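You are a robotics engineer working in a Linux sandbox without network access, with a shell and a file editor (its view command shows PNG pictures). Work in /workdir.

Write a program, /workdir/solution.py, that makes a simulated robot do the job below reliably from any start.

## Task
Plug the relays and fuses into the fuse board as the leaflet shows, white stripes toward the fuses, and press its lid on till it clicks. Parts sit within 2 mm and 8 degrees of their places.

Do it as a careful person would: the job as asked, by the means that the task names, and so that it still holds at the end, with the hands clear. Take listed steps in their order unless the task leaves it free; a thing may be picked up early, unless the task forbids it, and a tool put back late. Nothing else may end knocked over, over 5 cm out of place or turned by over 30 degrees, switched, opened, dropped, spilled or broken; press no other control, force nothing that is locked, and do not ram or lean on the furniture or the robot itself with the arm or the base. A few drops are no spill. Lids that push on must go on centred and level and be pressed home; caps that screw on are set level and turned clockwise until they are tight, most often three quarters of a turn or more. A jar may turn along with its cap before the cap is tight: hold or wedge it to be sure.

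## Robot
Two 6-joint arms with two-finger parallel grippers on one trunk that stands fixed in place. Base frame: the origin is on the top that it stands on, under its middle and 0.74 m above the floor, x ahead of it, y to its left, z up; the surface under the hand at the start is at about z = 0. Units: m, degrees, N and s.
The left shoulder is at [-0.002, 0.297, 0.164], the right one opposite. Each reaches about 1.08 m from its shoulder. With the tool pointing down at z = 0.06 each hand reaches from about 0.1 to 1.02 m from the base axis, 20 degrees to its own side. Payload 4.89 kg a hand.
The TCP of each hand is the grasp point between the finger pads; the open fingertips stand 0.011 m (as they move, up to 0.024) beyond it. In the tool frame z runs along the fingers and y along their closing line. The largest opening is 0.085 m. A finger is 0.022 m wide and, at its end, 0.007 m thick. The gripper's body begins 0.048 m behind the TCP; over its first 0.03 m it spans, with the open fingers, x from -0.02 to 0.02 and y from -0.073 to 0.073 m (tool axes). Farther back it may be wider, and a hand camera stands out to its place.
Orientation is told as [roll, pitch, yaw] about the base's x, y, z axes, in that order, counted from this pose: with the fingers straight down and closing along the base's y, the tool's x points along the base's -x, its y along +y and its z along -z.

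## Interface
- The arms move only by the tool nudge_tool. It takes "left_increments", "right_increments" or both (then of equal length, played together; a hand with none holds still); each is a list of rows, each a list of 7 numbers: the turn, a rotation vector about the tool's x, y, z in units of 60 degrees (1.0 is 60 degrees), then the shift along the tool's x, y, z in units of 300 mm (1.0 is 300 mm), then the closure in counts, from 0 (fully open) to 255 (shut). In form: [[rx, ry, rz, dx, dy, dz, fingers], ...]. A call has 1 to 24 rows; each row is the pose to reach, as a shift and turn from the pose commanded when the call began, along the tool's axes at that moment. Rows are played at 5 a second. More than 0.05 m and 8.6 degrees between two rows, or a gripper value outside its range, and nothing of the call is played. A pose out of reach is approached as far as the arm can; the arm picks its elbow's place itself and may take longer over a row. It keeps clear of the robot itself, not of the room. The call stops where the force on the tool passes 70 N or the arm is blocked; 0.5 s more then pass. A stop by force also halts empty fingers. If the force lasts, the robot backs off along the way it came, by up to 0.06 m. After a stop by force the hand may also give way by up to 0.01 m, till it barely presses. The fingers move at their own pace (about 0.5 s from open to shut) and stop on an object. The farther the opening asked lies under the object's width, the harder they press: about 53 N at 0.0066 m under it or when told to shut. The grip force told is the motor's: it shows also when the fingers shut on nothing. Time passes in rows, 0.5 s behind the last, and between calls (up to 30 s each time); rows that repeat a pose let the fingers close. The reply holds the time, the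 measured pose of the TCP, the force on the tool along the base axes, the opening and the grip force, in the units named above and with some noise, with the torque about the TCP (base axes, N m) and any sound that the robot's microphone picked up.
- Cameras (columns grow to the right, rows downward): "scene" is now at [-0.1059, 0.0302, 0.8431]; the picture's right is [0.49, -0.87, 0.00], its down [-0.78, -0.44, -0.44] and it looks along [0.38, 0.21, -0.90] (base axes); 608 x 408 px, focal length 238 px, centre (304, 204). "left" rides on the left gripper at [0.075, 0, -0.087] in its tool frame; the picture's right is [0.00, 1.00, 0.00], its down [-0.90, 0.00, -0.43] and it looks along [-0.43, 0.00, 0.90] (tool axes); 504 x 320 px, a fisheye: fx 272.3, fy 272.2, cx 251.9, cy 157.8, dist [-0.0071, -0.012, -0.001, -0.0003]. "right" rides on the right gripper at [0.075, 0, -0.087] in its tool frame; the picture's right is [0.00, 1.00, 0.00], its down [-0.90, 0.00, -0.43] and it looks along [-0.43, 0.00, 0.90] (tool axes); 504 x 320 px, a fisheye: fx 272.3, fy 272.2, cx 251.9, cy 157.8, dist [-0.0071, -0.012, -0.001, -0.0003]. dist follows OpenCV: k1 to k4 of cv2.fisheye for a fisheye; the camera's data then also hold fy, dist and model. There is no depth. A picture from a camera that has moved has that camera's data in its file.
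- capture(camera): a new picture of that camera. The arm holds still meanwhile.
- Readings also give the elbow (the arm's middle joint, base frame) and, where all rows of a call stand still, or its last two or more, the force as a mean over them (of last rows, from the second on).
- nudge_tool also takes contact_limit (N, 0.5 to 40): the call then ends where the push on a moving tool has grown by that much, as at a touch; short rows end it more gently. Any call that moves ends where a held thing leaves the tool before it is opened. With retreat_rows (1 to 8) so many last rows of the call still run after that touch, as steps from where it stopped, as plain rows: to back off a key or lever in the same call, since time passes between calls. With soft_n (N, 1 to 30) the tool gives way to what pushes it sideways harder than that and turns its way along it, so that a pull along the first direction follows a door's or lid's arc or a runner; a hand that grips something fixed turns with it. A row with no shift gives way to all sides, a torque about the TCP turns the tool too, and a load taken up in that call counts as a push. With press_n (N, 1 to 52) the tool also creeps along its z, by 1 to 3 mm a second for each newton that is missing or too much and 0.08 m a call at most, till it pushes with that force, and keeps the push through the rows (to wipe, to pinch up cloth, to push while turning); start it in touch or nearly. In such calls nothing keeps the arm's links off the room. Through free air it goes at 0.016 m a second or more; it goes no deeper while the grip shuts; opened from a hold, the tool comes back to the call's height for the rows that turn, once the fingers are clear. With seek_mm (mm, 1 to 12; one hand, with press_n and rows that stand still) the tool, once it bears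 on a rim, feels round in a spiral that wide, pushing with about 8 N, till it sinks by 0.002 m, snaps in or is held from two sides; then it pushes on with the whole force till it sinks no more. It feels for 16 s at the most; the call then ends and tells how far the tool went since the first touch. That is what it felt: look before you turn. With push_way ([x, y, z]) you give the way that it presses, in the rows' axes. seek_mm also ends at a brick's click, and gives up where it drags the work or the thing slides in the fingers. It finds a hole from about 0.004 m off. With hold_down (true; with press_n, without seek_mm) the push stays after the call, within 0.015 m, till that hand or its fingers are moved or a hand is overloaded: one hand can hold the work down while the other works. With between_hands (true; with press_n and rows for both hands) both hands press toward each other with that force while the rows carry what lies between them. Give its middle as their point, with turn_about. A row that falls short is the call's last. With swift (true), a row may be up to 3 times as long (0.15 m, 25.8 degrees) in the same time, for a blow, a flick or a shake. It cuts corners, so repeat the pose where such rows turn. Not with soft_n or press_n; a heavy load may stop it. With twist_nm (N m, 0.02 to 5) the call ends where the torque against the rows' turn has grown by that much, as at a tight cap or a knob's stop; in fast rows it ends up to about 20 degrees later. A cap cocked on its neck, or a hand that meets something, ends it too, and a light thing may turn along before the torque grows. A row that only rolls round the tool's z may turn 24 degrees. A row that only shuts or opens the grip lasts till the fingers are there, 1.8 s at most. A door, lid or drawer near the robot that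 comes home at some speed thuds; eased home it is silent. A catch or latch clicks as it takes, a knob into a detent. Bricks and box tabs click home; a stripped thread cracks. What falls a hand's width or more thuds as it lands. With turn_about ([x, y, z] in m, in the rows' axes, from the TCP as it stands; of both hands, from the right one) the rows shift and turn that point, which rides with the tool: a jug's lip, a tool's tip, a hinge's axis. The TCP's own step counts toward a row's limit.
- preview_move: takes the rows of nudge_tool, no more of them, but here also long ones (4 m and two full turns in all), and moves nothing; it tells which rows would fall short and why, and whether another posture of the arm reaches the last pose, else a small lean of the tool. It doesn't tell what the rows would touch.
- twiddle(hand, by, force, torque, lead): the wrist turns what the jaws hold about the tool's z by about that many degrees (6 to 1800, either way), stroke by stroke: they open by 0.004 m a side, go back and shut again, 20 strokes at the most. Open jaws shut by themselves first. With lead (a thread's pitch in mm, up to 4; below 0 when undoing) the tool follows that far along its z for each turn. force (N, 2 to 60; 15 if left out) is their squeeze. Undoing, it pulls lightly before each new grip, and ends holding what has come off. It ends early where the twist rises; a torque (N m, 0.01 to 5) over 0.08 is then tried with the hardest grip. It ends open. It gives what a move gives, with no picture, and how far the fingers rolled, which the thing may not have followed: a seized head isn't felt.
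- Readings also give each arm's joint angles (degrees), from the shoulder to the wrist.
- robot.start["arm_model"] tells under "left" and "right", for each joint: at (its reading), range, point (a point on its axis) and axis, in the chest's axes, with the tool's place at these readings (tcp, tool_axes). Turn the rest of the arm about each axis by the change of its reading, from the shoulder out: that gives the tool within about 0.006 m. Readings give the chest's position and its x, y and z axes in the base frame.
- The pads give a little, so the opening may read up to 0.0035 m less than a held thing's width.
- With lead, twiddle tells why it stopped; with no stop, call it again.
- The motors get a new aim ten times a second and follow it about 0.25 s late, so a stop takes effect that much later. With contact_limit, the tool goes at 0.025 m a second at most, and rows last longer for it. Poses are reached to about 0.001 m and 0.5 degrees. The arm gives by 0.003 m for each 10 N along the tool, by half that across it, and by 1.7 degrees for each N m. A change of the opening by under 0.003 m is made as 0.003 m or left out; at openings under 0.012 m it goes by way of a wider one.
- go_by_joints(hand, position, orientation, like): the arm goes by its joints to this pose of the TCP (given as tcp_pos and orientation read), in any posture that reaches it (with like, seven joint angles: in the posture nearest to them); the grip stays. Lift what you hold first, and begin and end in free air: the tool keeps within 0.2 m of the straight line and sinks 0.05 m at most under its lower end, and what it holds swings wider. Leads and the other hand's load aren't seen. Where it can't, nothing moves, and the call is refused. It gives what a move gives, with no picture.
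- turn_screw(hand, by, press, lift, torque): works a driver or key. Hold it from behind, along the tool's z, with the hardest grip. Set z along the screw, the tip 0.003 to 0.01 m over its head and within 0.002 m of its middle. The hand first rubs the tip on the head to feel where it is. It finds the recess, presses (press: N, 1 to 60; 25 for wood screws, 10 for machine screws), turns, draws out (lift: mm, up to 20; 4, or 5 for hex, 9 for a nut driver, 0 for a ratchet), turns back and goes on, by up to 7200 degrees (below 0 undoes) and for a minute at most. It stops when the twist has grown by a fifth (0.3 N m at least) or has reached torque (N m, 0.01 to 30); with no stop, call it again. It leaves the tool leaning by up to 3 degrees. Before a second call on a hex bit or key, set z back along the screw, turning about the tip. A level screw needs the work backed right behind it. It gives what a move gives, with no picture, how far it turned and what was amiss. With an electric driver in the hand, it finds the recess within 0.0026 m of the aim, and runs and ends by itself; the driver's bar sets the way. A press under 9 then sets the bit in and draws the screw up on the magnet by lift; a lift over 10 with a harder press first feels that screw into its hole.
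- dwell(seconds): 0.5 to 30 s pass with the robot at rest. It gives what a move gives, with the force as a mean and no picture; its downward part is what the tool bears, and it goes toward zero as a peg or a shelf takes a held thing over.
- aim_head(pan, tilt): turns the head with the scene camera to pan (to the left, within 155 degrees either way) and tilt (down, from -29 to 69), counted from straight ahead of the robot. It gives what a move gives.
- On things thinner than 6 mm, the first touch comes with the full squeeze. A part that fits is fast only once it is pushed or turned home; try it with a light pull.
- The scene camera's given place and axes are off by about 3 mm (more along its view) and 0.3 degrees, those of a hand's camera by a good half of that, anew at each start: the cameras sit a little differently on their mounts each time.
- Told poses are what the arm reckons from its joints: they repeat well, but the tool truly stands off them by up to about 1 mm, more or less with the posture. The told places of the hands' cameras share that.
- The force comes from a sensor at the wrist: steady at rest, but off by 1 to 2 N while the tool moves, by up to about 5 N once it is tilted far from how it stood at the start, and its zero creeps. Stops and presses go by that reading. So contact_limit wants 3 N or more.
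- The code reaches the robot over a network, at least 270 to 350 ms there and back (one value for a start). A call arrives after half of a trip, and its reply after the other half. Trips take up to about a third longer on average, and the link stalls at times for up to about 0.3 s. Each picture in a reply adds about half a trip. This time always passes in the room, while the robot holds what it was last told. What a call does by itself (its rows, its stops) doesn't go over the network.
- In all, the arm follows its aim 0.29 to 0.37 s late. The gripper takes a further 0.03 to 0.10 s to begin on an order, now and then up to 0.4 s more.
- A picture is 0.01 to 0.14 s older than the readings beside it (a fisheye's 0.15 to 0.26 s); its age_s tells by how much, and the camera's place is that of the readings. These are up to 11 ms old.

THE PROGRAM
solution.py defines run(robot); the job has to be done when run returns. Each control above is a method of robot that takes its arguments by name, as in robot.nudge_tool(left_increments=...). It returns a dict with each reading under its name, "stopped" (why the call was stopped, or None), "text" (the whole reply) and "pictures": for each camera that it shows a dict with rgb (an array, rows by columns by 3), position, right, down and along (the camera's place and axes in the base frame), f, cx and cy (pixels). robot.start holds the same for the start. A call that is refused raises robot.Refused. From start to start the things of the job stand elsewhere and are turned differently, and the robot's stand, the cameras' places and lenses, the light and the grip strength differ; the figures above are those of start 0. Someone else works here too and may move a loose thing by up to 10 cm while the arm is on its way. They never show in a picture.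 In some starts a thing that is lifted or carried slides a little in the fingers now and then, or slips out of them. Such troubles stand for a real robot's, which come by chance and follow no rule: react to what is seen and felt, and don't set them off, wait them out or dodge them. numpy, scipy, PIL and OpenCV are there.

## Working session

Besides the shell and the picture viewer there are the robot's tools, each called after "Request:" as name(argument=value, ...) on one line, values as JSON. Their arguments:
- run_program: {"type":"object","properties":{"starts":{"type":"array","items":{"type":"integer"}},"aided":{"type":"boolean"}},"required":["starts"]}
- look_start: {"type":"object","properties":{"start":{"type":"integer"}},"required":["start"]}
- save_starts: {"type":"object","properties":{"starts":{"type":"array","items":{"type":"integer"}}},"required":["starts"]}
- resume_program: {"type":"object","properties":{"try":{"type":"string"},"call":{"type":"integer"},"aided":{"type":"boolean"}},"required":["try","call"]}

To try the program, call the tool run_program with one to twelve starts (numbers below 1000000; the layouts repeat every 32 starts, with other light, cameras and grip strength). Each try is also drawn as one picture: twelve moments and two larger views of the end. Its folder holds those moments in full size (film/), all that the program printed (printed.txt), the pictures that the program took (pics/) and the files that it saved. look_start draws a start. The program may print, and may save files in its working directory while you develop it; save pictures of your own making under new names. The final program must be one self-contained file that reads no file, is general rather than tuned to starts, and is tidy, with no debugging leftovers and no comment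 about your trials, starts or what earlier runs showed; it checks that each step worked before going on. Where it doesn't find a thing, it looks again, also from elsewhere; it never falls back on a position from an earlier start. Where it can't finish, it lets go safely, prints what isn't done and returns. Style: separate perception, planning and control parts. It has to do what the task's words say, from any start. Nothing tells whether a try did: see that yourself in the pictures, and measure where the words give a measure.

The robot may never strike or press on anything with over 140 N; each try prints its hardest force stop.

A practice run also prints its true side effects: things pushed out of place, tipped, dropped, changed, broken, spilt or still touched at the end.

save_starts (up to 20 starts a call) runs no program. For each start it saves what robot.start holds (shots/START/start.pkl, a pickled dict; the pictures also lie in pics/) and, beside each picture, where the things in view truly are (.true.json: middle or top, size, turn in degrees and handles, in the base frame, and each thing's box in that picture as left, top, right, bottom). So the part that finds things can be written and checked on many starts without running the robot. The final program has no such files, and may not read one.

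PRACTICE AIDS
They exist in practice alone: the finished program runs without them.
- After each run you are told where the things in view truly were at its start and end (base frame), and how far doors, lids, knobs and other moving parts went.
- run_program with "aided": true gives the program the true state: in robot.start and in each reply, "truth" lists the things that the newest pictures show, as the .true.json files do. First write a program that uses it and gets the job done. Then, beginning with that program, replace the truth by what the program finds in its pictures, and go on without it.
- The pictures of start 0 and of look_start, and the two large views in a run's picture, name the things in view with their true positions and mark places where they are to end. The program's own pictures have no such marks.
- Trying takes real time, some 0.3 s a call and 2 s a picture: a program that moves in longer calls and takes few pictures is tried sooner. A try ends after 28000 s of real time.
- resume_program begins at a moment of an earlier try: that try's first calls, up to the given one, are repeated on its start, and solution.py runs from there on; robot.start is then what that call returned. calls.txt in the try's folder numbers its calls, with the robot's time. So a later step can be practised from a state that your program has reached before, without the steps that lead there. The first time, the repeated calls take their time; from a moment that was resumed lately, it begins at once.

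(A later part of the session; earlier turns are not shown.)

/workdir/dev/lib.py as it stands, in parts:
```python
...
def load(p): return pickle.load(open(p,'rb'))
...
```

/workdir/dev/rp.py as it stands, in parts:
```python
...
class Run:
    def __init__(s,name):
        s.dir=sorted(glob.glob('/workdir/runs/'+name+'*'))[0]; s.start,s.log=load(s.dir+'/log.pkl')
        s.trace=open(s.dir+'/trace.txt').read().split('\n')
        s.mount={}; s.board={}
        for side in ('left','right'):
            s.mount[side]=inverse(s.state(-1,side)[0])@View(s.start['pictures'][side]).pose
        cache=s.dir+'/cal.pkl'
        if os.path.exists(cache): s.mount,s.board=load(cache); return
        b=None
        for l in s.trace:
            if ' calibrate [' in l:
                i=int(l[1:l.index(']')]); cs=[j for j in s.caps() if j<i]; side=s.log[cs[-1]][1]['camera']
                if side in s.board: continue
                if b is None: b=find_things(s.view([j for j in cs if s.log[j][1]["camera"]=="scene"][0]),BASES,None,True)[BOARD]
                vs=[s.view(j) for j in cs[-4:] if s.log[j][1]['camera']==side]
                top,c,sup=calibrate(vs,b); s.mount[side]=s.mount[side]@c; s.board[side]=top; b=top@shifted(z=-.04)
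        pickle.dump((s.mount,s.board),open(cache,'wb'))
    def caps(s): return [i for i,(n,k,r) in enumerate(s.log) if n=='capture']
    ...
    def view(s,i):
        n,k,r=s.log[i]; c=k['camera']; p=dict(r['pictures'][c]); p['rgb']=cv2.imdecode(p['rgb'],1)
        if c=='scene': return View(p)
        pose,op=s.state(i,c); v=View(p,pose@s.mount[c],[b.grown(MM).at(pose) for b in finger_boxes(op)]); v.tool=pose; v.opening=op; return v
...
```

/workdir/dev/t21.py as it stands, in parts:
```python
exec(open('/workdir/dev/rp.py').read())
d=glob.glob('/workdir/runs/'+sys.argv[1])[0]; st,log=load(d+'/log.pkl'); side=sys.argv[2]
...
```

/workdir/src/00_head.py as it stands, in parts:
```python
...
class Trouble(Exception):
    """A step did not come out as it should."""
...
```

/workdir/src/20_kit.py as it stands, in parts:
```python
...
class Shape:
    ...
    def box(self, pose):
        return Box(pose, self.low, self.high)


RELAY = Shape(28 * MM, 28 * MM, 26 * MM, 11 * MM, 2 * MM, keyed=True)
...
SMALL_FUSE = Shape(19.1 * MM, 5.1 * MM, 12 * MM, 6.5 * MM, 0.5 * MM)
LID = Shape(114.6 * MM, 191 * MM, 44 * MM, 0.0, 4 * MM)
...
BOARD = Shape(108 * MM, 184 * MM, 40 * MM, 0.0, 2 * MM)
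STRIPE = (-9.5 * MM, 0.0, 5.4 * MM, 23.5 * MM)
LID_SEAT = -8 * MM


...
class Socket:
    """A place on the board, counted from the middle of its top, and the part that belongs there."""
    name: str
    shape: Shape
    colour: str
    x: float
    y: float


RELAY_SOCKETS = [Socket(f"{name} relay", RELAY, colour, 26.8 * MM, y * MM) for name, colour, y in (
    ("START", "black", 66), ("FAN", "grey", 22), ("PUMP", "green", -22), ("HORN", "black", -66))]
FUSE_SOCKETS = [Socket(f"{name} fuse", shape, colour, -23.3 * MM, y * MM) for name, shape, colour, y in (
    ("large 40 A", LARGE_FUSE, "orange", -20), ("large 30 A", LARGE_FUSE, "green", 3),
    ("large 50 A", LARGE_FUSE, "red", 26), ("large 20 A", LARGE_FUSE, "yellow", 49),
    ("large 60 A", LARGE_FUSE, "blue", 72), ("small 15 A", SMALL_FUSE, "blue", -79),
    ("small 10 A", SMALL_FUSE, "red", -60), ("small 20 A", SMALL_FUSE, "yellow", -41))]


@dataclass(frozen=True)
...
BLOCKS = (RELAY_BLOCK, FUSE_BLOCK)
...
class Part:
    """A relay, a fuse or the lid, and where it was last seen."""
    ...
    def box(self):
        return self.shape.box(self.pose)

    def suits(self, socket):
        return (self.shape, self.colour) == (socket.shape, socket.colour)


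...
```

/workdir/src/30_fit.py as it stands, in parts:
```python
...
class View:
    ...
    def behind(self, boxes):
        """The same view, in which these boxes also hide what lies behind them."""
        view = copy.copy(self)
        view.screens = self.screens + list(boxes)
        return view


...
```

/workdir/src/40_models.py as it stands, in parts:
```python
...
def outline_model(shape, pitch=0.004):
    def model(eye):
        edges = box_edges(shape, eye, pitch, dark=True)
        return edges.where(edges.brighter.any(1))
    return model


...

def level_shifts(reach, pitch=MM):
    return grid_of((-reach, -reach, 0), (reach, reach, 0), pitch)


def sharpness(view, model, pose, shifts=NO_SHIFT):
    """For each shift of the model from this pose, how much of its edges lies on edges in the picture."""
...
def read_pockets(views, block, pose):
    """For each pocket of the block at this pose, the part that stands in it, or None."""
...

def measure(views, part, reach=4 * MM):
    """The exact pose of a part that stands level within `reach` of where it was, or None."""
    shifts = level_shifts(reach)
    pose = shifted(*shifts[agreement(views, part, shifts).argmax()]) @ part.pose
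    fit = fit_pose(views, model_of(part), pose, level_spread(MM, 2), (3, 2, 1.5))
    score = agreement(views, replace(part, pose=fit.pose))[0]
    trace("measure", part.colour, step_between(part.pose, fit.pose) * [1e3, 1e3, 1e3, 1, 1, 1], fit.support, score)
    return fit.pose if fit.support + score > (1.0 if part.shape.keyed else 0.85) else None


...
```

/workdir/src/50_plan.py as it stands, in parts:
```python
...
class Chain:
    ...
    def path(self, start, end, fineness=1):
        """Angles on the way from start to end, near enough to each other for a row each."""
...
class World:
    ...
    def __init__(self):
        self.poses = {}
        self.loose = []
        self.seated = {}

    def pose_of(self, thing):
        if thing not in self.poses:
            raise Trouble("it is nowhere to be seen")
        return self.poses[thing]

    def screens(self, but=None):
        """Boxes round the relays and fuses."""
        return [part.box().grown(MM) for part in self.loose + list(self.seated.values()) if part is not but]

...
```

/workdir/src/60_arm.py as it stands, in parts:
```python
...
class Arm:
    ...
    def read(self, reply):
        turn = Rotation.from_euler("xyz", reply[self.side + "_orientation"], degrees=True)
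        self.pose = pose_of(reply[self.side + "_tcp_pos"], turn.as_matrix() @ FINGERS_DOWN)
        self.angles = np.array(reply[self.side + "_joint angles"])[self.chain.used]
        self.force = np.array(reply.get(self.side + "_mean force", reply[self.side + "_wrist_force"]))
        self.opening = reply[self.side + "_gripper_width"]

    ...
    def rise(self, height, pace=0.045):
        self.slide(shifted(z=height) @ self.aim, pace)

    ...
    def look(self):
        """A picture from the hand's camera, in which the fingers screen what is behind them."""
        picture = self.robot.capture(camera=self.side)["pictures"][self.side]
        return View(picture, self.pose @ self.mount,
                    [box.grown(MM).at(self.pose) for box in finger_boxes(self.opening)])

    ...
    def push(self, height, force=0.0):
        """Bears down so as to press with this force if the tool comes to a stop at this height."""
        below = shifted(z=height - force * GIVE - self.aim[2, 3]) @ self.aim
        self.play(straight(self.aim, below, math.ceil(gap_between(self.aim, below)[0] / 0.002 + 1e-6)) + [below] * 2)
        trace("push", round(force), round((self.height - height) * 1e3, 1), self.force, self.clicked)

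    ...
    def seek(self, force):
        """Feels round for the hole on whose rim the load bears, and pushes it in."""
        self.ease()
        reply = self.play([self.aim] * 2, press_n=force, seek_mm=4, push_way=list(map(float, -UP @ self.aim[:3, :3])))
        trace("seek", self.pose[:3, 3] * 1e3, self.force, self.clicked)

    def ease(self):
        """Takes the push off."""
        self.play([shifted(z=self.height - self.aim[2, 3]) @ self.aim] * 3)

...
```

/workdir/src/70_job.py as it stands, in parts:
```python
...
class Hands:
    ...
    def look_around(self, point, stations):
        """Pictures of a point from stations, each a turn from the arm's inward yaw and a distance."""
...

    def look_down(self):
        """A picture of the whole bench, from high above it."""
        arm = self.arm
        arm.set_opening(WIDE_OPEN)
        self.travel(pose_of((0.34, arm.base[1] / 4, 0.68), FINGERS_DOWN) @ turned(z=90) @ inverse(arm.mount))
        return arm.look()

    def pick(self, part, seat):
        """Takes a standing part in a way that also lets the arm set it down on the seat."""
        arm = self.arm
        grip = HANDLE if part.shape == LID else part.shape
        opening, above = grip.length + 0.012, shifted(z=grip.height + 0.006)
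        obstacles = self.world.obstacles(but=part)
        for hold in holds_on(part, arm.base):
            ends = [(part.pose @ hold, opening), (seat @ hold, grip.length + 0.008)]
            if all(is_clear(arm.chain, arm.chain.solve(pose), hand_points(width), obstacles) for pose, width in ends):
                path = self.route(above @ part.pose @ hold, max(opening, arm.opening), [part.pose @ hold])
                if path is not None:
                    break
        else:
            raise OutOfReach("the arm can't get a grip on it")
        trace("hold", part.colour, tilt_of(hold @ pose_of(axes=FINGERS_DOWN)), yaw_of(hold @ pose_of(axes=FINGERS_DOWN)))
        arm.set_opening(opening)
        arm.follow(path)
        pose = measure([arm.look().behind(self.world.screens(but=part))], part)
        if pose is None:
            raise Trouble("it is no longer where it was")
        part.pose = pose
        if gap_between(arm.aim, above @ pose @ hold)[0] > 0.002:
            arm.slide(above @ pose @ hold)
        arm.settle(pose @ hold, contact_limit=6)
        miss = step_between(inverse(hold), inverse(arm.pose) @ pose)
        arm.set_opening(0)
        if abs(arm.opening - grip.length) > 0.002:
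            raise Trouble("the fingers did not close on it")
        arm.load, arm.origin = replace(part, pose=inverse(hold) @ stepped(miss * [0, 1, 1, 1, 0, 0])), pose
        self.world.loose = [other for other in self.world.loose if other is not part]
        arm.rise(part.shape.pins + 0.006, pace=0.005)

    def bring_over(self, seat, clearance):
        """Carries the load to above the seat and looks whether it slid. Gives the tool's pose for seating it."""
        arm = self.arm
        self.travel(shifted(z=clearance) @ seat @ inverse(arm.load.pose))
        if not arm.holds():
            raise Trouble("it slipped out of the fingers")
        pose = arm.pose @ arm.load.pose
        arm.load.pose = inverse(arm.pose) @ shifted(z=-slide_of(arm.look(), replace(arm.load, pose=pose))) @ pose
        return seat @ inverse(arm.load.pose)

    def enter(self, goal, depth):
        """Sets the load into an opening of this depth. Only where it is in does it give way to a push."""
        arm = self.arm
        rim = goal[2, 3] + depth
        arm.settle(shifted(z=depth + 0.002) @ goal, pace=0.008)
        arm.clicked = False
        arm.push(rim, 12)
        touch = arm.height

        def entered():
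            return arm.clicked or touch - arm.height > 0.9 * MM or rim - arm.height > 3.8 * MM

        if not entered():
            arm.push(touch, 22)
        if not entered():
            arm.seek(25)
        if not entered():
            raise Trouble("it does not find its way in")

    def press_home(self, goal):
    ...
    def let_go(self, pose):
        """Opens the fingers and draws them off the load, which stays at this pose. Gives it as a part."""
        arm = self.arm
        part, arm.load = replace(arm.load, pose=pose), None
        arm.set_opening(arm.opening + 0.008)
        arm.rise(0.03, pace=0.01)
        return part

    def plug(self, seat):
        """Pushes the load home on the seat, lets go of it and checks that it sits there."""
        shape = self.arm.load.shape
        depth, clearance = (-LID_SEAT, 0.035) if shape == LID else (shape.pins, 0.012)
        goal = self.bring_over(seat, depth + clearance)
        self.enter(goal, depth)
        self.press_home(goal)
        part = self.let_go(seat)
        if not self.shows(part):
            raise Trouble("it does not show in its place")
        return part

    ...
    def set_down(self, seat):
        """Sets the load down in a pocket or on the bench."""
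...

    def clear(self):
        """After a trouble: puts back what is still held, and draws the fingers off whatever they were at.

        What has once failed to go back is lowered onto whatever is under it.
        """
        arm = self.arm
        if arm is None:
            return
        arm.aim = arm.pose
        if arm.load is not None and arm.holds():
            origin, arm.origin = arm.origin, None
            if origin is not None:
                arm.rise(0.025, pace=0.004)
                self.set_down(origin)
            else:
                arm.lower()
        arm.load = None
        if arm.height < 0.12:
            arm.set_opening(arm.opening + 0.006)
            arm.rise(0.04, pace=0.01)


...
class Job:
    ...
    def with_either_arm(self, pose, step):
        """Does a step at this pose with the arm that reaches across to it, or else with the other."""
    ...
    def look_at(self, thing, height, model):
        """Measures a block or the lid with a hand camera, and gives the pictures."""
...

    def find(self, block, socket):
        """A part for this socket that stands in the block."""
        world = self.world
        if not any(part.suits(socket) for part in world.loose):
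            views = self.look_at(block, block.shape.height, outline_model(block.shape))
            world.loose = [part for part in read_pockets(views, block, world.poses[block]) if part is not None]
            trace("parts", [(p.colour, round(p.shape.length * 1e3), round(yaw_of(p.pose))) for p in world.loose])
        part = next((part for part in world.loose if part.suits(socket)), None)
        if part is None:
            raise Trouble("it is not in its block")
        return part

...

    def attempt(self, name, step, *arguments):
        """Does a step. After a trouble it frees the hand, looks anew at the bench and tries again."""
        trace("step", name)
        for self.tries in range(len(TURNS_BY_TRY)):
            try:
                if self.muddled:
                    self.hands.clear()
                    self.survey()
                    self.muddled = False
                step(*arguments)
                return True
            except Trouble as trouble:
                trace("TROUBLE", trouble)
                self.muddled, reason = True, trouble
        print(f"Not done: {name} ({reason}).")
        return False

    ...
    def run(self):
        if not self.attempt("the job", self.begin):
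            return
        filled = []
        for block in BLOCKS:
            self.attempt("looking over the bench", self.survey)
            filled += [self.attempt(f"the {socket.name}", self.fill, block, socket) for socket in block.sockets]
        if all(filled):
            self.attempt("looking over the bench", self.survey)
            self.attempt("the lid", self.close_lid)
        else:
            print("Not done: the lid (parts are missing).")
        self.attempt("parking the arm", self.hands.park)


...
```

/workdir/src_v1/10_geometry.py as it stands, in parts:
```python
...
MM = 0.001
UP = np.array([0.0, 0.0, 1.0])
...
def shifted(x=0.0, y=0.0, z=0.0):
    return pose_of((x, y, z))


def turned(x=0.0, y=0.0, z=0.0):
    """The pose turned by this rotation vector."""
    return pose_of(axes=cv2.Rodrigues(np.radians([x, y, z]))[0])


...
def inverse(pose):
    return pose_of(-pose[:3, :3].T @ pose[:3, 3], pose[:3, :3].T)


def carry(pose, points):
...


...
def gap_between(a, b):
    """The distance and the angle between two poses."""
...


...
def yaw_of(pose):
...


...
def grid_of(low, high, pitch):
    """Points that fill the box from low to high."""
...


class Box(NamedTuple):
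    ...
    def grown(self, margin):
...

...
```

```bash
cd /workdir && cp -r src src_v2 && python - <<'E'
p='src/20_kit.py'
s=open(p).read()
s=s.replace('''    x: float
    y: float

''','''    x: float
    y: float
    z: float = 0.0

    @property
    def place(self):
        return shifted(self.x, self.y, self.z)

''')
s=s.replace('LID_SEAT = -8 * MM\n','')
s=s.replace('''    ("small 10 A", SMALL_FUSE, "red", -60), ("small 20 A", SMALL_FUSE, "yellow", -41))]
''','''    ("small 10 A", SMALL_FUSE, "red", -60), ("small 20 A", SMALL_FUSE, "yellow", -41))]
LID_SOCKET = Socket("lid", LID, "lid", 0.0, 0.0, -8 * MM)
''')
s=s.replace('''        return shifted(self.x, self.y, self.z)
''','''        return shifted(self.x, self.y, self.z)

    @property
    def depth(self):
        """How far the part goes in."""
        return self.shape.pins - self.z
''')
open(p,'w').write(s)

p='src/40_models.py'
s=open(p).read()
s=s.replace('''def level_shifts(reach, pitch=MM):
    return grid_of((-reach, -reach, 0), (reach, reach, 0), pitch)


''','')
s=s.replace('''def measure(views, part, reach=4 * MM):
    """The exact pose of a part that stands level within `reach` of where it was, or None."""
    shifts = level_shifts(reach)
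''','''def measure(views, part, reach, rise=0.0):
    """The exact pose of a part that stands level, up to `reach` beside its pose and `rise` above it; or None."""
    shifts = grid_of((-reach, -reach, 0), (reach, reach, rise), MM)
''')
open(p,'w').write(s)

p='src/70_job.py'
s=open(p).read()
s=s.replace('''    def pick(self, part, seat):
        """Takes a standing part in a way''','''    def grip(self, part, seat):
        """Grips a standing part in a way''')
s=s.replace("pose = measure([arm.look().behind(self.world.screens(but=part))], part)","pose = measure([arm.look().behind(self.world.screens(but=part))], part, 4 * MM)")
s=s.replace('''        arm.rise(part.shape.pins + 0.006, pace=0.005)

    def bring_over(self, seat, clearance):
        """Carries the load to above the seat and looks whether it slid. Gives the tool's pose for seating it."""
        arm = self.arm
''','''
    def bring_over(self, seat, clearance):
        """Lifts the load, carries it to above the seat and looks whether it slid. Gives the tool's pose for seating it."""
        arm = self.arm
        arm.rise(arm.load.shape.pins + 0.008, pace=0.005)
''')
s=s.replace('''    def enter(self, goal, depth):
        """Sets the load into an opening of this depth. Only where it is in does it give way to a push."""''','''    def enter(self, goal, depth, force):
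        """Sets the load into an opening of this depth. Only where it is in does it give way to a push."""''')
s=s.replace("arm.seek(25)","arm.seek(force)")
s=s.replace("        arm.clicked = False\n","")
old=s[s.index('    def plug(self'):s.index('    def clear(self')]
new='''    def plug(self, socket):
        """Pushes the load home in the socket, lets go of it and checks that it sits there. Gives it as a part."""
        arm, seat = self.arm, self.arm.board @ socket.place
        arm.clicked, goal = False, seat @ inverse(arm.load.pose)
        if gap_between(arm.pose, goal)[0] > socket.depth - MM:
            goal = self.bring_over(seat, socket.depth + (0.035 if socket.shape == LID else 0.012))
            self.enter(goal, socket.depth, 45 if socket.shape in (RELAY, LID) else 31)
        self.press_home(goal)
        part = self.let_go(seat)
        if measure([arm.look().behind(self.world.screens())], part, MM) is None and self.sight(part) is None:
            raise Trouble("it does not show in its place")
        return part

    def put_back(self, seat):
        """Sets the load down in a pocket or on the bench."""
        arm, shape = self.arm, self.arm.load.shape
        arm.clicked, goal = False, self.bring_over(seat, shape.pins + 0.012)
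        if shape.pins:
            self.enter(goal, shape.pins, 12)
        arm.push(goal[2, 3], 2)
        arm.ease()
        self.let_go(seat)

'''
s=s.replace(old,new)
s=s.replace('''                arm.rise(0.025, pace=0.004)
                self.set_down(origin)''','''                self.put_back(origin)''')
s=s.replace('''    def look_down(self):''','''    def sight(self, part, rise=0.0):
        """The part's exact pose, if it shows where it should be or up to `rise` above; else None."""
        views = self.look_around(carry(part.pose, part.shape.height * UP), [(-25, 0.08), (25, 0.07)])
        return measure([view.behind(self.world.screens()) for view in views], part, MM, rise)

    def look_down(self):''')
old=s[s.index('    def find(self, block'):s.index('    def attempt(')]
new='''    def find_in_block(self, socket):
        """A part for this socket, from those that stand in its block."""
        world, block = self.world, next(block for block in BLOCKS if socket in block.sockets)
        if not any(part.suits(socket) for part in world.loose):
            views = self.look_at(block, block.shape.height, outline_model(block.shape))
            world.loose = [part for part in read_pockets(views, block, world.poses[block]) if part is not None]
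            trace("parts", [(p.colour, round(p.shape.length * 1e3), round(yaw_of(p.pose))) for p in world.loose])
        part = next((part for part in world.loose if part.suits(socket)), None)
        if part is None:
            raise Trouble("it is not in its block")
        return part

    def find_lid(self):
        self.look_at(LID, LID.height, lid_model)
        return Part(LID, LID_SOCKET.colour, self.world.poses[LID])

    def find_in_socket(self, socket):
        """The part that an earlier try left standing in this socket, or None."""
        def step():
            seat = self.hands.arm.board @ socket.place
            return self.hands.sight(Part(socket.shape, socket.colour, seat), socket.depth)

        pose = self.with_either_arm(self.world.pose_of(BOARD), step) if self.tries else None
        return None if pose is None else Part(socket.shape, socket.colour, pose)

    def fill(self, socket):
        """Finds the socket's part, takes it there and pushes it home."""
        def grip():
            seat = self.hands.arm.board @ socket.place
            if not part.shape.keyed and part.pose[:3, 0] @ seat[:3, 0] < 0:
                part.pose = part.pose @ turned(z=180)
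            self.hands.grip(part, seat)

        part = self.find_in_socket(socket) or (self.find_lid() if socket.shape == LID else self.find_in_block(socket))
        self.with_either_arm(part.pose, grip)
        self.world.seat(self.hands.plug(socket))

'''
s=s.replace(old,new)
old=s[s.index('        filled = []'):s.index('        self.attempt("parking')]
new='''        filled = []
        for sockets in (RELAY_SOCKETS, FUSE_SOCKETS, [LID_SOCKET]):
            if LID_SOCKET in sockets and not all(filled):
                print("Not done: the lid (parts are missing under it).")
                break
            self.attempt("looking over the bench", self.survey)
            filled += [self.attempt(f"the {socket.name}", self.fill, socket) for socket in sockets]
'''
s=s.replace(old,new)
open(p,'w').write(s)

p='src/50_plan.py'
s=open(p).read()
s=s.replace("self.seated = {}","self.seated = []").replace("self.loose + list(self.seated.values())","self.loose + self.seated")
s=s.replace('''    def screens(self, but=None):''','''    def seat(self, part):
        """Notes that the part is home."""
        if part.shape == LID:
            self.poses[LID] = part.pose
        else:
            self.seated.append(part)

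    def screens(self, but=None):''')
open(p,'w').write(s)
E
grep -n "LID_SEAT" src/*; cat > dev/t22.py <<'E'
exec(open('/workdir/dev/rp.py').read())
S=[]
def trace(*w):
    if w[0]=='measure': S.append(w[-1]+w[-2])
for d in sorted(glob.glob('/workdir/runs/023*'))[:8]:
    r=Run(os.path.basename(d))
    idx=[int(l[1:l.index(']')]) for l in r.trace if ' calibrate [' in l]; idx=sorted(set(idx))
    out=[]
    for k,i in enumerate(idx[:2]):
        cs=[j for j in r.caps() if j<i][-4:]; side=r.log[cs[-1]][1]['camera']; top=r.board[side]
        scr=[RELAY.box(top@s.place).grown(MM) for s in RELAY_SOCKETS] if k else []
        vs=[r.view(j).behind(scr) for j in cs[-2:]]
        S.clear()
        for s in (FUSE_SOCKETS+[LID_SOCKET] if k else RELAY_SOCKETS): measure([r.view(j) for j in cs[-2:]] if s.shape==LID else vs,Part(s.shape,s.colour,top@s.place),MM,s.depth)
        out+=S
        if k:
            S.clear()
            for s in RELAY_SOCKETS: measure([r.view(j) for j in cs[-2:]],Part(s.shape,s.colour,top@s.place),MM,s.depth)
    print(d[-3:],'empty',np.round(out,2),'full',np.round(S,2))
E
python dev/t22.py
```

```text
t48 empty [0.31 0.29 0.24 0.54 0.49 0.46 0.47 0.43 0.59 0.61 0.36 0.35 0.21] full [0.77 1.35 1.41 1.19]
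t49 empty [0.47 0.35 0.33 0.54 0.56 0.44 0.47 0.45 0.59 0.68 0.38 0.39 0.25] full [0.85 1.4  1.51 1.21]
t50 empty [0.3  0.29 0.21 0.51 0.47 0.45 0.45 0.41 0.57 0.62 0.31 0.32 0.24] full [0.83 1.4  1.45 1.22]
t51 empty [0.31 0.47 0.17 0.39 0.44 0.38 0.41 0.43 0.58 0.57 0.34 0.39 0.18] full [0.8  1.34 1.48 1.25]
t64 empty [0.35 0.36 0.25 0.44 0.56 0.47 0.5  0.54 0.64 0.68 0.44 0.42 0.29] full [0.85 1.43 1.45 1.2 ]
t65 empty [0.4  0.38 0.23 0.47 0.47 0.4  0.45 0.47 0.6  0.59 0.3  0.3  0.25] full [0.82 1.44 1.36 1.11]
t66 empty [0.34 0.41 0.24 0.51 0.59 0.61 0.55 0.51 0.63 0.65 0.44 0.51 0.37] full [0.82 1.39 1.41 1.13]
t67 empty [0.48 0.57 0.36 0.58 0.43 0.44 0.46 0.46 0.57 0.59 0.42 0.34 0.23] full [0.79 1.44 1.45 1.17]
```

```bash
cd /workdir && ls runs | tail -3 && sed -n '/^class Hands/,$p' src/70_job.py
```

```text
023_start69
023_start70
023_start71
class Hands:
    """The two arms, of which one works while the other stays parked."""

    def __init__(self, robot, world):
        self.world = world
        self.arms = {side: Arm(robot, side) for side in ("left", "right")}
        self.arm = None

    def route(self, goal, opening, then=(), but=None):
        """A clear path for the working arm to the goal, from which it also reaches `then`; or None."""
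        arm = self.arm
        paths = routes(arm.chain, arm.aim, goal, hand_points(opening, arm.load), self.world.obstacles(but))
        return next((path for path in paths if arm.reaches(path + list(then))), None)

    def travel(self, goal):
        path = self.route(goal, self.arm.opening, but=self.arm.load)
        if path is None:
            raise Trouble("there is no clear way for the arm")
        self.arm.follow(path)

    def park(self):
        if self.arm is not None:
            self.travel(self.arm.chain.links(READY)[0])
            self.arm.swing(FOLDED, PARKED)
            self.arm = None

    def use(self, side):
        if self.arm is not self.arms[side]:
            self.park()
            self.arm = self.arms[side]
            self.arm.swing(FOLDED, READY)

    def look_from(self, poses):
        """A picture from the first of these poses that the arm can get to, or None."""
        for pose in poses:
            path = self.route(pose, self.arm.opening)
            if path is not None:
                self.arm.follow(path)
                return self.arm.look()
        return None

    def look_around(self, point, stations):
        """Pictures of a point from stations, each a turn from the arm's inward yaw and a distance."""
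        self.arm.set_opening(WIDE_OPEN)
        views = [self.look_from(views_of(point, self.arm.inward + turn + np.array([0, 20, -20]), distance))
                 for turn, distance in stations]
        if not any(views):
            raise OutOfReach("the arm can't get to where it would look from")
        return [view for view in views if view is not None]

    def sight(self, part, rise=0.0):
        """The part's exact pose, if it shows where it should be or up to `rise` above; else None."""
        views = self.look_around(carry(part.pose, part.shape.height * UP), [(-25, 0.08), (25, 0.07)])
        return measure([view.behind(self.world.screens()) for view in views], part, MM, rise)

    def look_down(self):
        """A picture of the whole bench, from high above it."""
        arm = self.arm
        arm.set_opening(WIDE_OPEN)
        self.travel(pose_of((0.34, arm.base[1] / 4, 0.68), FINGERS_DOWN) @ turned(z=90) @ inverse(arm.mount))
        return arm.look()

    def grip(self, part, seat):
        """Grips a standing part in a way that also lets the arm set it down on the seat."""
        arm = self.arm
        grip = HANDLE if part.shape == LID else part.shape
        opening, above = grip.length + 0.012, shifted(z=grip.height + 0.006)
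        obstacles = self.world.obstacles(but=part)
        for hold in holds_on(part, arm.base):
            ends = [(part.pose @ hold, opening), (seat @ hold, grip.length + 0.008)]
            if all(is_clear(arm.chain, arm.chain.solve(pose), hand_points(width), obstacles) for pose, width in ends):
                path = self.route(above @ part.pose @ hold, max(opening, arm.opening), [part.pose @ hold])
                if path is not None:
                    break
        else:
            raise OutOfReach("the arm can't get a grip on it")
        trace("hold", part.colour, tilt_of(hold @ pose_of(axes=FINGERS_DOWN)), yaw_of(hold @ pose_of(axes=FINGERS_DOWN)))
        arm.set_opening(opening)
        arm.follow(path)
        pose = measure([arm.look().behind(self.world.screens(but=part))], part, 4 * MM)
        if pose is None:
            raise Trouble("it is no longer where it was")
        part.pose = pose
        if gap_between(arm.aim, above @ pose @ hold)[0] > 0.002:
            arm.slide(above @ pose @ hold)
        arm.settle(pose @ hold, contact_limit=6)
        miss = step_between(inverse(hold), inverse(arm.pose) @ pose)
        arm.set_opening(0)
        if abs(arm.opening - grip.length) > 0.002:
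            raise Trouble("the fingers did not close on it")
        arm.load, arm.origin = replace(part, pose=inverse(hold) @ stepped(miss * [0, 1, 1, 1, 0, 0])), pose
        self.world.loose = [other for other in self.world.loose if other is not part]

    def bring_over(self, seat, clearance):
        """Lifts the load, carries it to above the seat and looks whether it slid. Gives the tool's pose for seating it."""
        arm = self.arm
        arm.rise(arm.load.shape.pins + 0.008, pace=0.005)
        self.travel(shifted(z=clearance) @ seat @ inverse(arm.load.pose))
        if not arm.holds():
            raise Trouble("it slipped out of the fingers")
        pose = arm.pose @ arm.load.pose
        arm.load.pose = inverse(arm.pose) @ shifted(z=-slide_of(arm.look(), replace(arm.load, pose=pose))) @ pose
        return seat @ inverse(arm.load.pose)

    def enter(self, goal, depth, force):
        """Sets the load into an opening of this depth. Only where it is in does it give way to a push."""
        arm = self.arm
        rim = goal[2, 3] + depth
        arm.settle(shifted(z=depth + 0.002) @ goal, pace=0.008)
        arm.push(rim, 12)
        touch = arm.height

        def entered():
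            return arm.clicked or touch - arm.height > 0.9 * MM or rim - arm.height > 3.8 * MM

        if not entered():
            arm.push(touch, 22)
        if not entered():
            arm.seek(force)
        if not entered():
            raise Trouble("it does not find its way in")

    def press_home(self, goal):
        arm = self.arm
        for force in (18, 28, 38, 48, 56):
            was_clicked = arm.clicked
            if was_clicked and arm.height - goal[2, 3] < 0.6 * MM:
                break
            arm.push(goal[2, 3], force)
            if was_clicked or arm.force[2] > 50:
                break
        arm.ease()
        if not arm.clicked and not (arm.height - goal[2, 3] < MM and arm.stands_pull()):
            raise Trouble("it does not click home")

    def let_go(self, pose):
        """Opens the fingers and draws them off the load, which stays at this pose. Gives it as a part."""
        arm = self.arm
        part, arm.load = replace(arm.load, pose=pose), None
        arm.set_opening(arm.opening + 0.008)
        arm.rise(0.03, pace=0.01)
        return part

    def plug(self, socket):
        """Pushes the load home in the socket, lets go of it and checks that it sits there. Gives it as a part."""
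        arm, seat = self.arm, self.arm.board @ socket.place
        arm.clicked, goal = False, seat @ inverse(arm.load.pose)
        if gap_between(arm.pose, goal)[0] > socket.depth - MM:
            goal = self.bring_over(seat, socket.depth + (0.035 if socket.shape == LID else 0.012))
            self.enter(goal, socket.depth, 45 if socket.shape in (RELAY, LID) else 31)
        self.press_home(goal)
        part = self.let_go(seat)
        if measure([arm.look().behind(self.world.screens())], part, MM) is None and self.sight(part) is None:
            raise Trouble("it does not show in its place")
        return part

    def put_back(self, seat):
        """Sets the load down in a pocket or on the bench."""
        arm, shape = self.arm, self.arm.load.shape
        arm.clicked, goal = False, self.bring_over(seat, shape.pins + 0.012)
        if shape.pins:
            self.enter(goal, shape.pins, 12)
        arm.push(goal[2, 3], 2)
        arm.ease()
        self.let_go(seat)

    def clear(self):
        """After a trouble: puts back what is still held, and draws the fingers off whatever they were at.

        What has once failed to go back is lowered onto whatever is under it.
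        """
        arm = self.arm
        if arm is None:
            return
        arm.aim = arm.pose
        if arm.load is not None and arm.holds():
            origin, arm.origin = arm.origin, None
            if origin is not None:
                self.put_back(origin)
            else:
                arm.lower()
        arm.load = None
        if arm.height < 0.12:
            arm.set_opening(arm.opening + 0.006)
            arm.rise(0.04, pace=0.01)


# ----------------------------------------------------------------------------
# The job
# ----------------------------------------------------------------------------

HEAD_AIMS = ((0, 69), (20, 62), (-20, 62))
TURNS_BY_TRY = (0, 0, 60, -60, 0)


class Job:
    def __init__(self, robot):
        self.robot = robot
        self.world = World()
        self.hands = Hands(robot, self.world)
        self.scene_error = np.eye(4)
        self.muddled, self.tries = False, 0

    def overview(self, source):
        """A view of the whole bench: from the head at an aim, or from high up with the camera of one side's hand."""
        if source in self.hands.arms:
            self.hands.use(source)
            return self.hands.look_down()
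        self.hands.park()
        self.robot.aim_head(pan=source[0], tilt=source[1])
        view = View(self.robot.capture(camera="scene")["pictures"]["scene"])
        view.pose = inverse(self.scene_error) @ view.pose
        return view

    def survey(self):
        """Finds the large things, from one place after the other. Each further try begins elsewhere."""
        sources, found, poses = HEAD_AIMS + tuple(self.hands.arms), {}, self.world.poses
        bases = [shifted(*arm.base) for arm in self.hands.arms.values()]
        for source in sources[self.tries:] + sources[:self.tries]:
            found = find_things(self.overview(source), bases, poses.get(BOARD), source in HEAD_AIMS) | found
            poses.update(found)
            if all(thing in found for thing in (BOARD, LID, *BLOCKS)) and LEAFLET in poses:
                break
        self.world.loose = []

    def measure_board(self):
        """Finds the board's slots with the working arm's camera, and how far off the scene camera is."""
        arm, poses = self.hands.arm, self.world.poses
        board = self.world.pose_of(BOARD)
        views = self.hands.look_around(carry(board, BOARD.height * UP),
                                       [(-2 * arm.inward, 0.08), (-arm.inward, 0.08), (0, 0.1), (0, 0.05)])
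        top, correction, support = calibrate([view.behind(self.world.screens()) for view in views], board)
        if support < 0.75:
            del poses[BOARD]
            raise Trouble("the board's slots don't show where they should")
        arm.board, arm.mount = top, arm.mount @ correction
        error = shifted(*board[:2, 3] - top[:2, 3])
        self.scene_error = error @ self.scene_error
        poses.update({thing: inverse(error) @ pose for thing, pose in poses.items()})
        poses[BOARD] = top @ shifted(z=-BOARD.height)

    def with_either_arm(self, pose, step):
        """Does a step at this pose with the arm that reaches across to it, or else with the other."""
        sides = ("right", "left") if pose[1, 3] > 0 else ("left", "right")
        for side in sides:
            self.hands.use(side)
            if self.hands.arm.board is None:
                self.measure_board()
            try:
                return step()
            except OutOfReach:
                if side == sides[-1]:
                    raise

    def look_at(self, thing, height, model):
        """Measures a block or the lid with a hand camera, and gives the pictures."""
        pose, turn = self.world.pose_of(thing), TURNS_BY_TRY[self.tries]
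        views = self.with_either_arm(pose, lambda: self.hands.look_around(
            carry(self.world.poses[thing], height * UP), [(turn - 25, 0.12), (turn + 25, 0.1)]))
        fit = fit_outline(views, model, self.world.poses[thing])
        trace("locate", fit.pose[:2, 3] * 1e3, yaw_of(fit.pose), fit.support)
        if fit.support < 0.5:
            raise Trouble("it is no longer where it was")
        self.world.poses[thing] = fit.pose
        return views

    def find_in_block(self, socket):
        """A part for this socket, from those that stand in its block."""
        world, block = self.world, next(block for block in BLOCKS if socket in block.sockets)
        if not any(part.suits(socket) for part in world.loose):
            views = self.look_at(block, block.shape.height, outline_model(block.shape))
            world.loose = [part for part in read_pockets(views, block, world.poses[block]) if part is not None]
            trace("parts", [(p.colour, round(p.shape.length * 1e3), round(yaw_of(p.pose))) for p in world.loose])
        part = next((part for part in world.loose if part.suits(socket)), None)
        if part is None:
            raise Trouble("it is not in its block")
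        return part

    def find_lid(self):
        self.look_at(LID, LID.height, lid_model)
        return Part(LID, LID_SOCKET.colour, self.world.poses[LID])

    def find_in_socket(self, socket):
        """The part that an earlier try left standing in this socket, or None."""
        def step():
            seat = self.hands.arm.board @ socket.place
            return self.hands.sight(Part(socket.shape, socket.colour, seat), socket.depth)

        pose = self.with_either_arm(self.world.pose_of(BOARD), step) if self.tries else None
        return None if pose is None else Part(socket.shape, socket.colour, pose)

    def fill(self, socket):
        """Finds the socket's part, takes it there and pushes it home."""
        def grip():
            seat = self.hands.arm.board @ socket.place
            if not part.shape.keyed and part.pose[:3, 0] @ seat[:3, 0] < 0:
                part.pose = part.pose @ turned(z=180)
            self.hands.grip(part, seat)

        part = self.find_in_socket(socket) or (self.find_lid() if socket.shape == LID else self.find_in_block(socket))
        self.with_either_arm(part.pose, grip)
        self.world.seat(self.hands.plug(socket))

    def attempt(self, name, step, *arguments):
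        """Does a step. After a trouble it frees the hand, looks anew at the bench and tries again."""
        trace("step", name)
        for self.tries in range(len(TURNS_BY_TRY)):
            try:
                if self.muddled:
                    self.hands.clear()
                    self.survey()
                    self.muddled = False
                step(*arguments)
                return True
            except Trouble as trouble:
                trace("TROUBLE", trouble)
                self.muddled, reason = True, trouble
        print(f"Not done: {name} ({reason}).")
        return False

    def begin(self):
        for arm in self.hands.arms.values():
            arm.stow()

    def run(self):
        if not self.attempt("the job", self.begin):
            return
        filled = []
        for sockets in (RELAY_SOCKETS, FUSE_SOCKETS, [LID_SOCKET]):
            if LID_SOCKET in sockets and not all(filled):
                print("Not done: the lid (parts are missing under it).")
                break
            self.attempt("looking over the bench", self.survey)
            filled += [self.attempt(f"the {socket.name}", self.fill, socket) for socket in sockets]
        self.attempt("parking the arm", self.hands.park)


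def run(robot):
    Job(robot).run()
```

```bash
cd /workdir && ls && cat mk.sh && wc -l src/*.py && cat src/00_head.py src/01_trace.py src/10_geometry.py src/20_kit.py
```

```text
dev
mk.sh
pics
runs
shots
solution.py
src
src_v1
src_v2
start0
tmp
#!/bin/sh
cd /workdir; cat src/*.py dev/tail.py $1 > solution.py; python -c "import ast;ast.parse(open('solution.py').read())"
   21 src/00_head.py
    5 src/01_trace.py
  108 src/10_geometry.py
  130 src/20_kit.py
  208 src/30_fit.py
  133 src/35_scene.py
  164 src/40_models.py
  203 src/50_plan.py
  144 src/60_arm.py
  345 src/70_job.py
 1461 total
"""Plugs the relays and fuses into the fuse board and presses its lid on."""

import copy
import itertools
import math
from dataclasses import dataclass, replace
from typing import NamedTuple

import cv2
import numpy as np
from scipy import ndimage
from scipy.optimize import linear_sum_assignment
from scipy.spatial.transform import Rotation

class Trouble(Exception):
    """A step did not come out as it should."""


class OutOfReach(Trouble):
    """The working arm can't get to where a step needs it."""



def trace(*what):
    pass

# ----------------------------------------------------------------------------
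# Geometry: a pose is a 4 x 4 matrix, lengths are in metres, angles in degrees
# ----------------------------------------------------------------------------

MM = 0.001
UP = np.array([0.0, 0.0, 1.0])
FINGERS_DOWN = np.diag([-1.0, 1.0, -1.0])


def pose_of(place=(0, 0, 0), axes=None):
    pose = np.eye(4)
    pose[:3, 3] = place
    if axes is not None:
        pose[:3, :3] = axes
    return pose


def shifted(x=0.0, y=0.0, z=0.0):
    return pose_of((x, y, z))


def turned(x=0.0, y=0.0, z=0.0):
    """The pose turned by this rotation vector."""
    return pose_of(axes=cv2.Rodrigues(np.radians([x, y, z]))[0])


def stepped(step):
    """The pose for six numbers: a shift and a rotation vector."""
    pose = turned(*step[3:6])
    pose[:3, 3] = step[:3]
    return pose


def inverse(pose):
    return pose_of(-pose[:3, :3].T @ pose[:3, 3], pose[:3, :3].T)


def carry(pose, points):
    return np.asarray(points) @ pose[:3, :3].T + pose[:3, 3]


def step_between(a, b):
    """The shift and rotation vector from pose a to pose b, in a's axes."""
    change = inverse(a) @ b
    return np.r_[change[:3, 3], Rotation.from_matrix(change[:3, :3]).as_rotvec(degrees=True)]


def gap_between(a, b):
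    """The distance and the angle between two poses."""
    step = step_between(a, b)
    return np.linalg.norm(step[:3]), np.linalg.norm(step[3:])


def level_pose(x, y, z, yaw):
    return shifted(x, y, z) @ turned(z=yaw)


def yaw_of(pose):
    return np.degrees(np.arctan2(pose[1, 0] - pose[0, 1], pose[0, 0] + pose[1, 1]))


def tilt_of(pose):
    return np.degrees(np.arccos(np.clip(pose[2, 2], -1, 1)))


def unit(vectors):
    return vectors / np.maximum(np.linalg.norm(vectors, axis=-1, keepdims=True), 1e-12)


def corners_of(low, high):
    return np.array(list(itertools.product(*zip(low, high))), float)


def grid_of(low, high, pitch):
    """Points that fill the box from low to high."""
    axes = [np.linspace(a, b, math.ceil((b - a) / pitch - 1e-6) + 1) for a, b in zip(low, high)]
    return np.stack(np.meshgrid(*axes), -1).reshape(-1, len(axes))


class Box(NamedTuple):
    pose: np.ndarray
    low: np.ndarray
    high: np.ndarray

    def at(self, pose):
        return self._replace(pose=pose @ self.pose)

    def grown(self, margin):
        return Box(self.pose, np.subtract(self.low, margin), np.add(self.high, margin))

    def points(self, pitch):
        return carry(self.pose, grid_of(self.low, self.high, pitch))

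    def distance(self, points):
        """How far the points lie outside; below zero inside."""
        local = carry(inverse(self.pose), points)
        beyond = np.maximum(self.low - local, local - self.high)
        return np.linalg.norm(np.maximum(beyond, 0), axis=-1) + np.minimum(beyond.max(-1), 0)

    def hides(self, eye, points):
        """Which of the lines from the eye to the points pass through the box."""
        start = carry(inverse(self.pose), eye)
        way = carry(inverse(self.pose), points) - start
        way = np.where(np.abs(way) < 1e-9, 1e-9, way)
        a, b = (self.low - start) / way, (self.high - start) / way
        enter, leave = np.minimum(a, b).max(-1), np.maximum(a, b).min(-1)
        return (enter < leave) & (enter < 1) & (leave > 0)


# ----------------------------------------------------------------------------
# The kit: sizes, colours and the leaflet's plan
# ----------------------------------------------------------------------------

@dataclass(frozen=True)
class Shape:
    """A part's body, with its origin in the middle of the underside. Fingers close along its x."""
    length: float
    width: float
    height: float
    pins: float
    rounding: float
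    keyed: bool = False

    @property
    def low(self):
        return np.array([-self.length / 2, -self.width / 2, 0])

    @property
    def high(self):
        return np.array([self.length / 2, self.width / 2, self.height])

    def box(self, pose):
        return Box(pose, self.low, self.high)


RELAY = Shape(28 * MM, 28 * MM, 26 * MM, 11 * MM, 2 * MM, keyed=True)
LARGE_FUSE = Shape(29.2 * MM, 8.9 * MM, 21.6 * MM, 12.7 * MM, 0.8 * MM)
SMALL_FUSE = Shape(19.1 * MM, 5.1 * MM, 12 * MM, 6.5 * MM, 0.5 * MM)
LID = Shape(114.6 * MM, 191 * MM, 44 * MM, 0.0, 4 * MM)
HANDLE = Shape(10 * MM, 60 * MM, 20 * MM, 0.0, 2 * MM)
BOARD = Shape(108 * MM, 184 * MM, 40 * MM, 0.0, 2 * MM)
STRIPE = (-9.5 * MM, 0.0, 5.4 * MM, 23.5 * MM)


@dataclass(frozen=True)
class Socket:
    """A place on the board, counted from the middle of its top, and the part that belongs there."""
    name: str
    shape: Shape
    colour: str
    x: float
    y: float
    z: float = 0.0

    @property
    def place(self):
        return shifted(self.x, self.y, self.z)

    @property
    def depth(self):
        """How far the part goes in."""
        return self.shape.pins - self.z


RELAY_SOCKETS = [Socket(f"{name} relay", RELAY, colour, 26.8 * MM, y * MM) for name, colour, y in (
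    ("START", "black", 66), ("FAN", "grey", 22), ("PUMP", "green", -22), ("HORN", "black", -66))]
FUSE_SOCKETS = [Socket(f"{name} fuse", shape, colour, -23.3 * MM, y * MM) for name, shape, colour, y in (
    ("large 40 A", LARGE_FUSE, "orange", -20), ("large 30 A", LARGE_FUSE, "green", 3),
    ("large 50 A", LARGE_FUSE, "red", 26), ("large 20 A", LARGE_FUSE, "yellow", 49),
    ("large 60 A", LARGE_FUSE, "blue", 72), ("small 15 A", SMALL_FUSE, "blue", -79),
    ("small 10 A", SMALL_FUSE, "red", -60), ("small 20 A", SMALL_FUSE, "yellow", -41))]
LID_SOCKET = Socket("lid", LID, "lid", 0.0, 0.0, -8 * MM)


@dataclass(frozen=True)
class Block:
    """A wooden block, in whose pockets the parts for these sockets stand."""
    shape: Shape
    pockets: tuple
    sockets: tuple


RELAY_BLOCK = Block(Shape(110 * MM, 110 * MM, 18 * MM, 0.0, 1 * MM),
                    tuple(itertools.product((-30 * MM, 30 * MM), repeat=2)), tuple(RELAY_SOCKETS))
FUSE_BLOCK = Block(Shape(110 * MM, 156 * MM, 18 * MM, 0.0, 1 * MM),
                   tuple(itertools.product((-30 * MM, 30 * MM), (-57 * MM, -19 * MM, 19 * MM, 57 * MM))),
                   tuple(FUSE_SOCKETS))
BLOCKS = (RELAY_BLOCK, FUSE_BLOCK)

LEAFLET, WALL = "leaflet", "wall"
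LEAFLET_FACE = np.array([[-0.095, 0.21, 0], [-0.095, -0.21, 0], [0.055, -0.21, 0.265], [0.055, 0.21, 0.265]])
FLANGE = 24 * MM


class Colour(NamedTuple):
    """Ranges of hue, saturation and value, where the bench counts as white."""
    hue: tuple = (-999, 999)
    saturation: tuple = (-1, 0.27)
    value: tuple = (0.2, 9)


COLOURS = {
    "lid": Colour(value=(0.56, 0.86)), "handle": Colour(value=(-1, 0.42)),
    "black": Colour(value=(-1, 0.38)), "grey": Colour(value=(0.36, 0.8)),
    "red": Colour((-15, 14), (0.2, 2)), "orange": Colour((16, 27), (0.6, 2), (0.45, 9)),
    "yellow": Colour((39, 62), (0.35, 2)), "green": Colour((90, 155), (0.22, 2), (0.12, 9)),
    "blue": Colour((207, 245), (0.22, 2), (0.3, 9)), "wood": Colour((22, 38), (0.33, 0.64), (0.12, 9)),
}


@dataclass(eq=False)
class Part:
    """A relay, a fuse or the lid, and where it was last seen."""
    shape: Shape
    colour: str
    pose: np.ndarray

    def box(self):
        return self.shape.box(self.pose)

    def suits(self, socket):
        return (self.shape, self.colour) == (socket.shape, socket.colour)


def fingertip(opening):
    """How far the fingertips stand beyond the TCP."""
    return math.sqrt(0.0575 ** 2 - (opening / 2 - 0.0055) ** 2) - 0.033


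def finger_boxes(opening):
    """Boxes round the pads, their backs, the knuckles and the links, in the tool's axes."""
    half, tip = opening / 2, fingertip(opening)
    spans = [(0.011, half, half + 0.0075, tip - 0.038, tip), (0.008, half, half + 0.014, tip - 0.04, tip - 0.006),
             (0.019, half, half + 0.014, tip - 0.06, tip - 0.04), (0.012, half, half + 0.031, tip - 0.06, tip - 0.044),
             (0.018, half / 2, 0.066, -0.09, tip - 0.068)]
    return [Box(turned(z=side), np.array([-x, near, back]), np.array([x, far, front]))
            for x, near, far, back, front in spans for side in (0, 180)]
```

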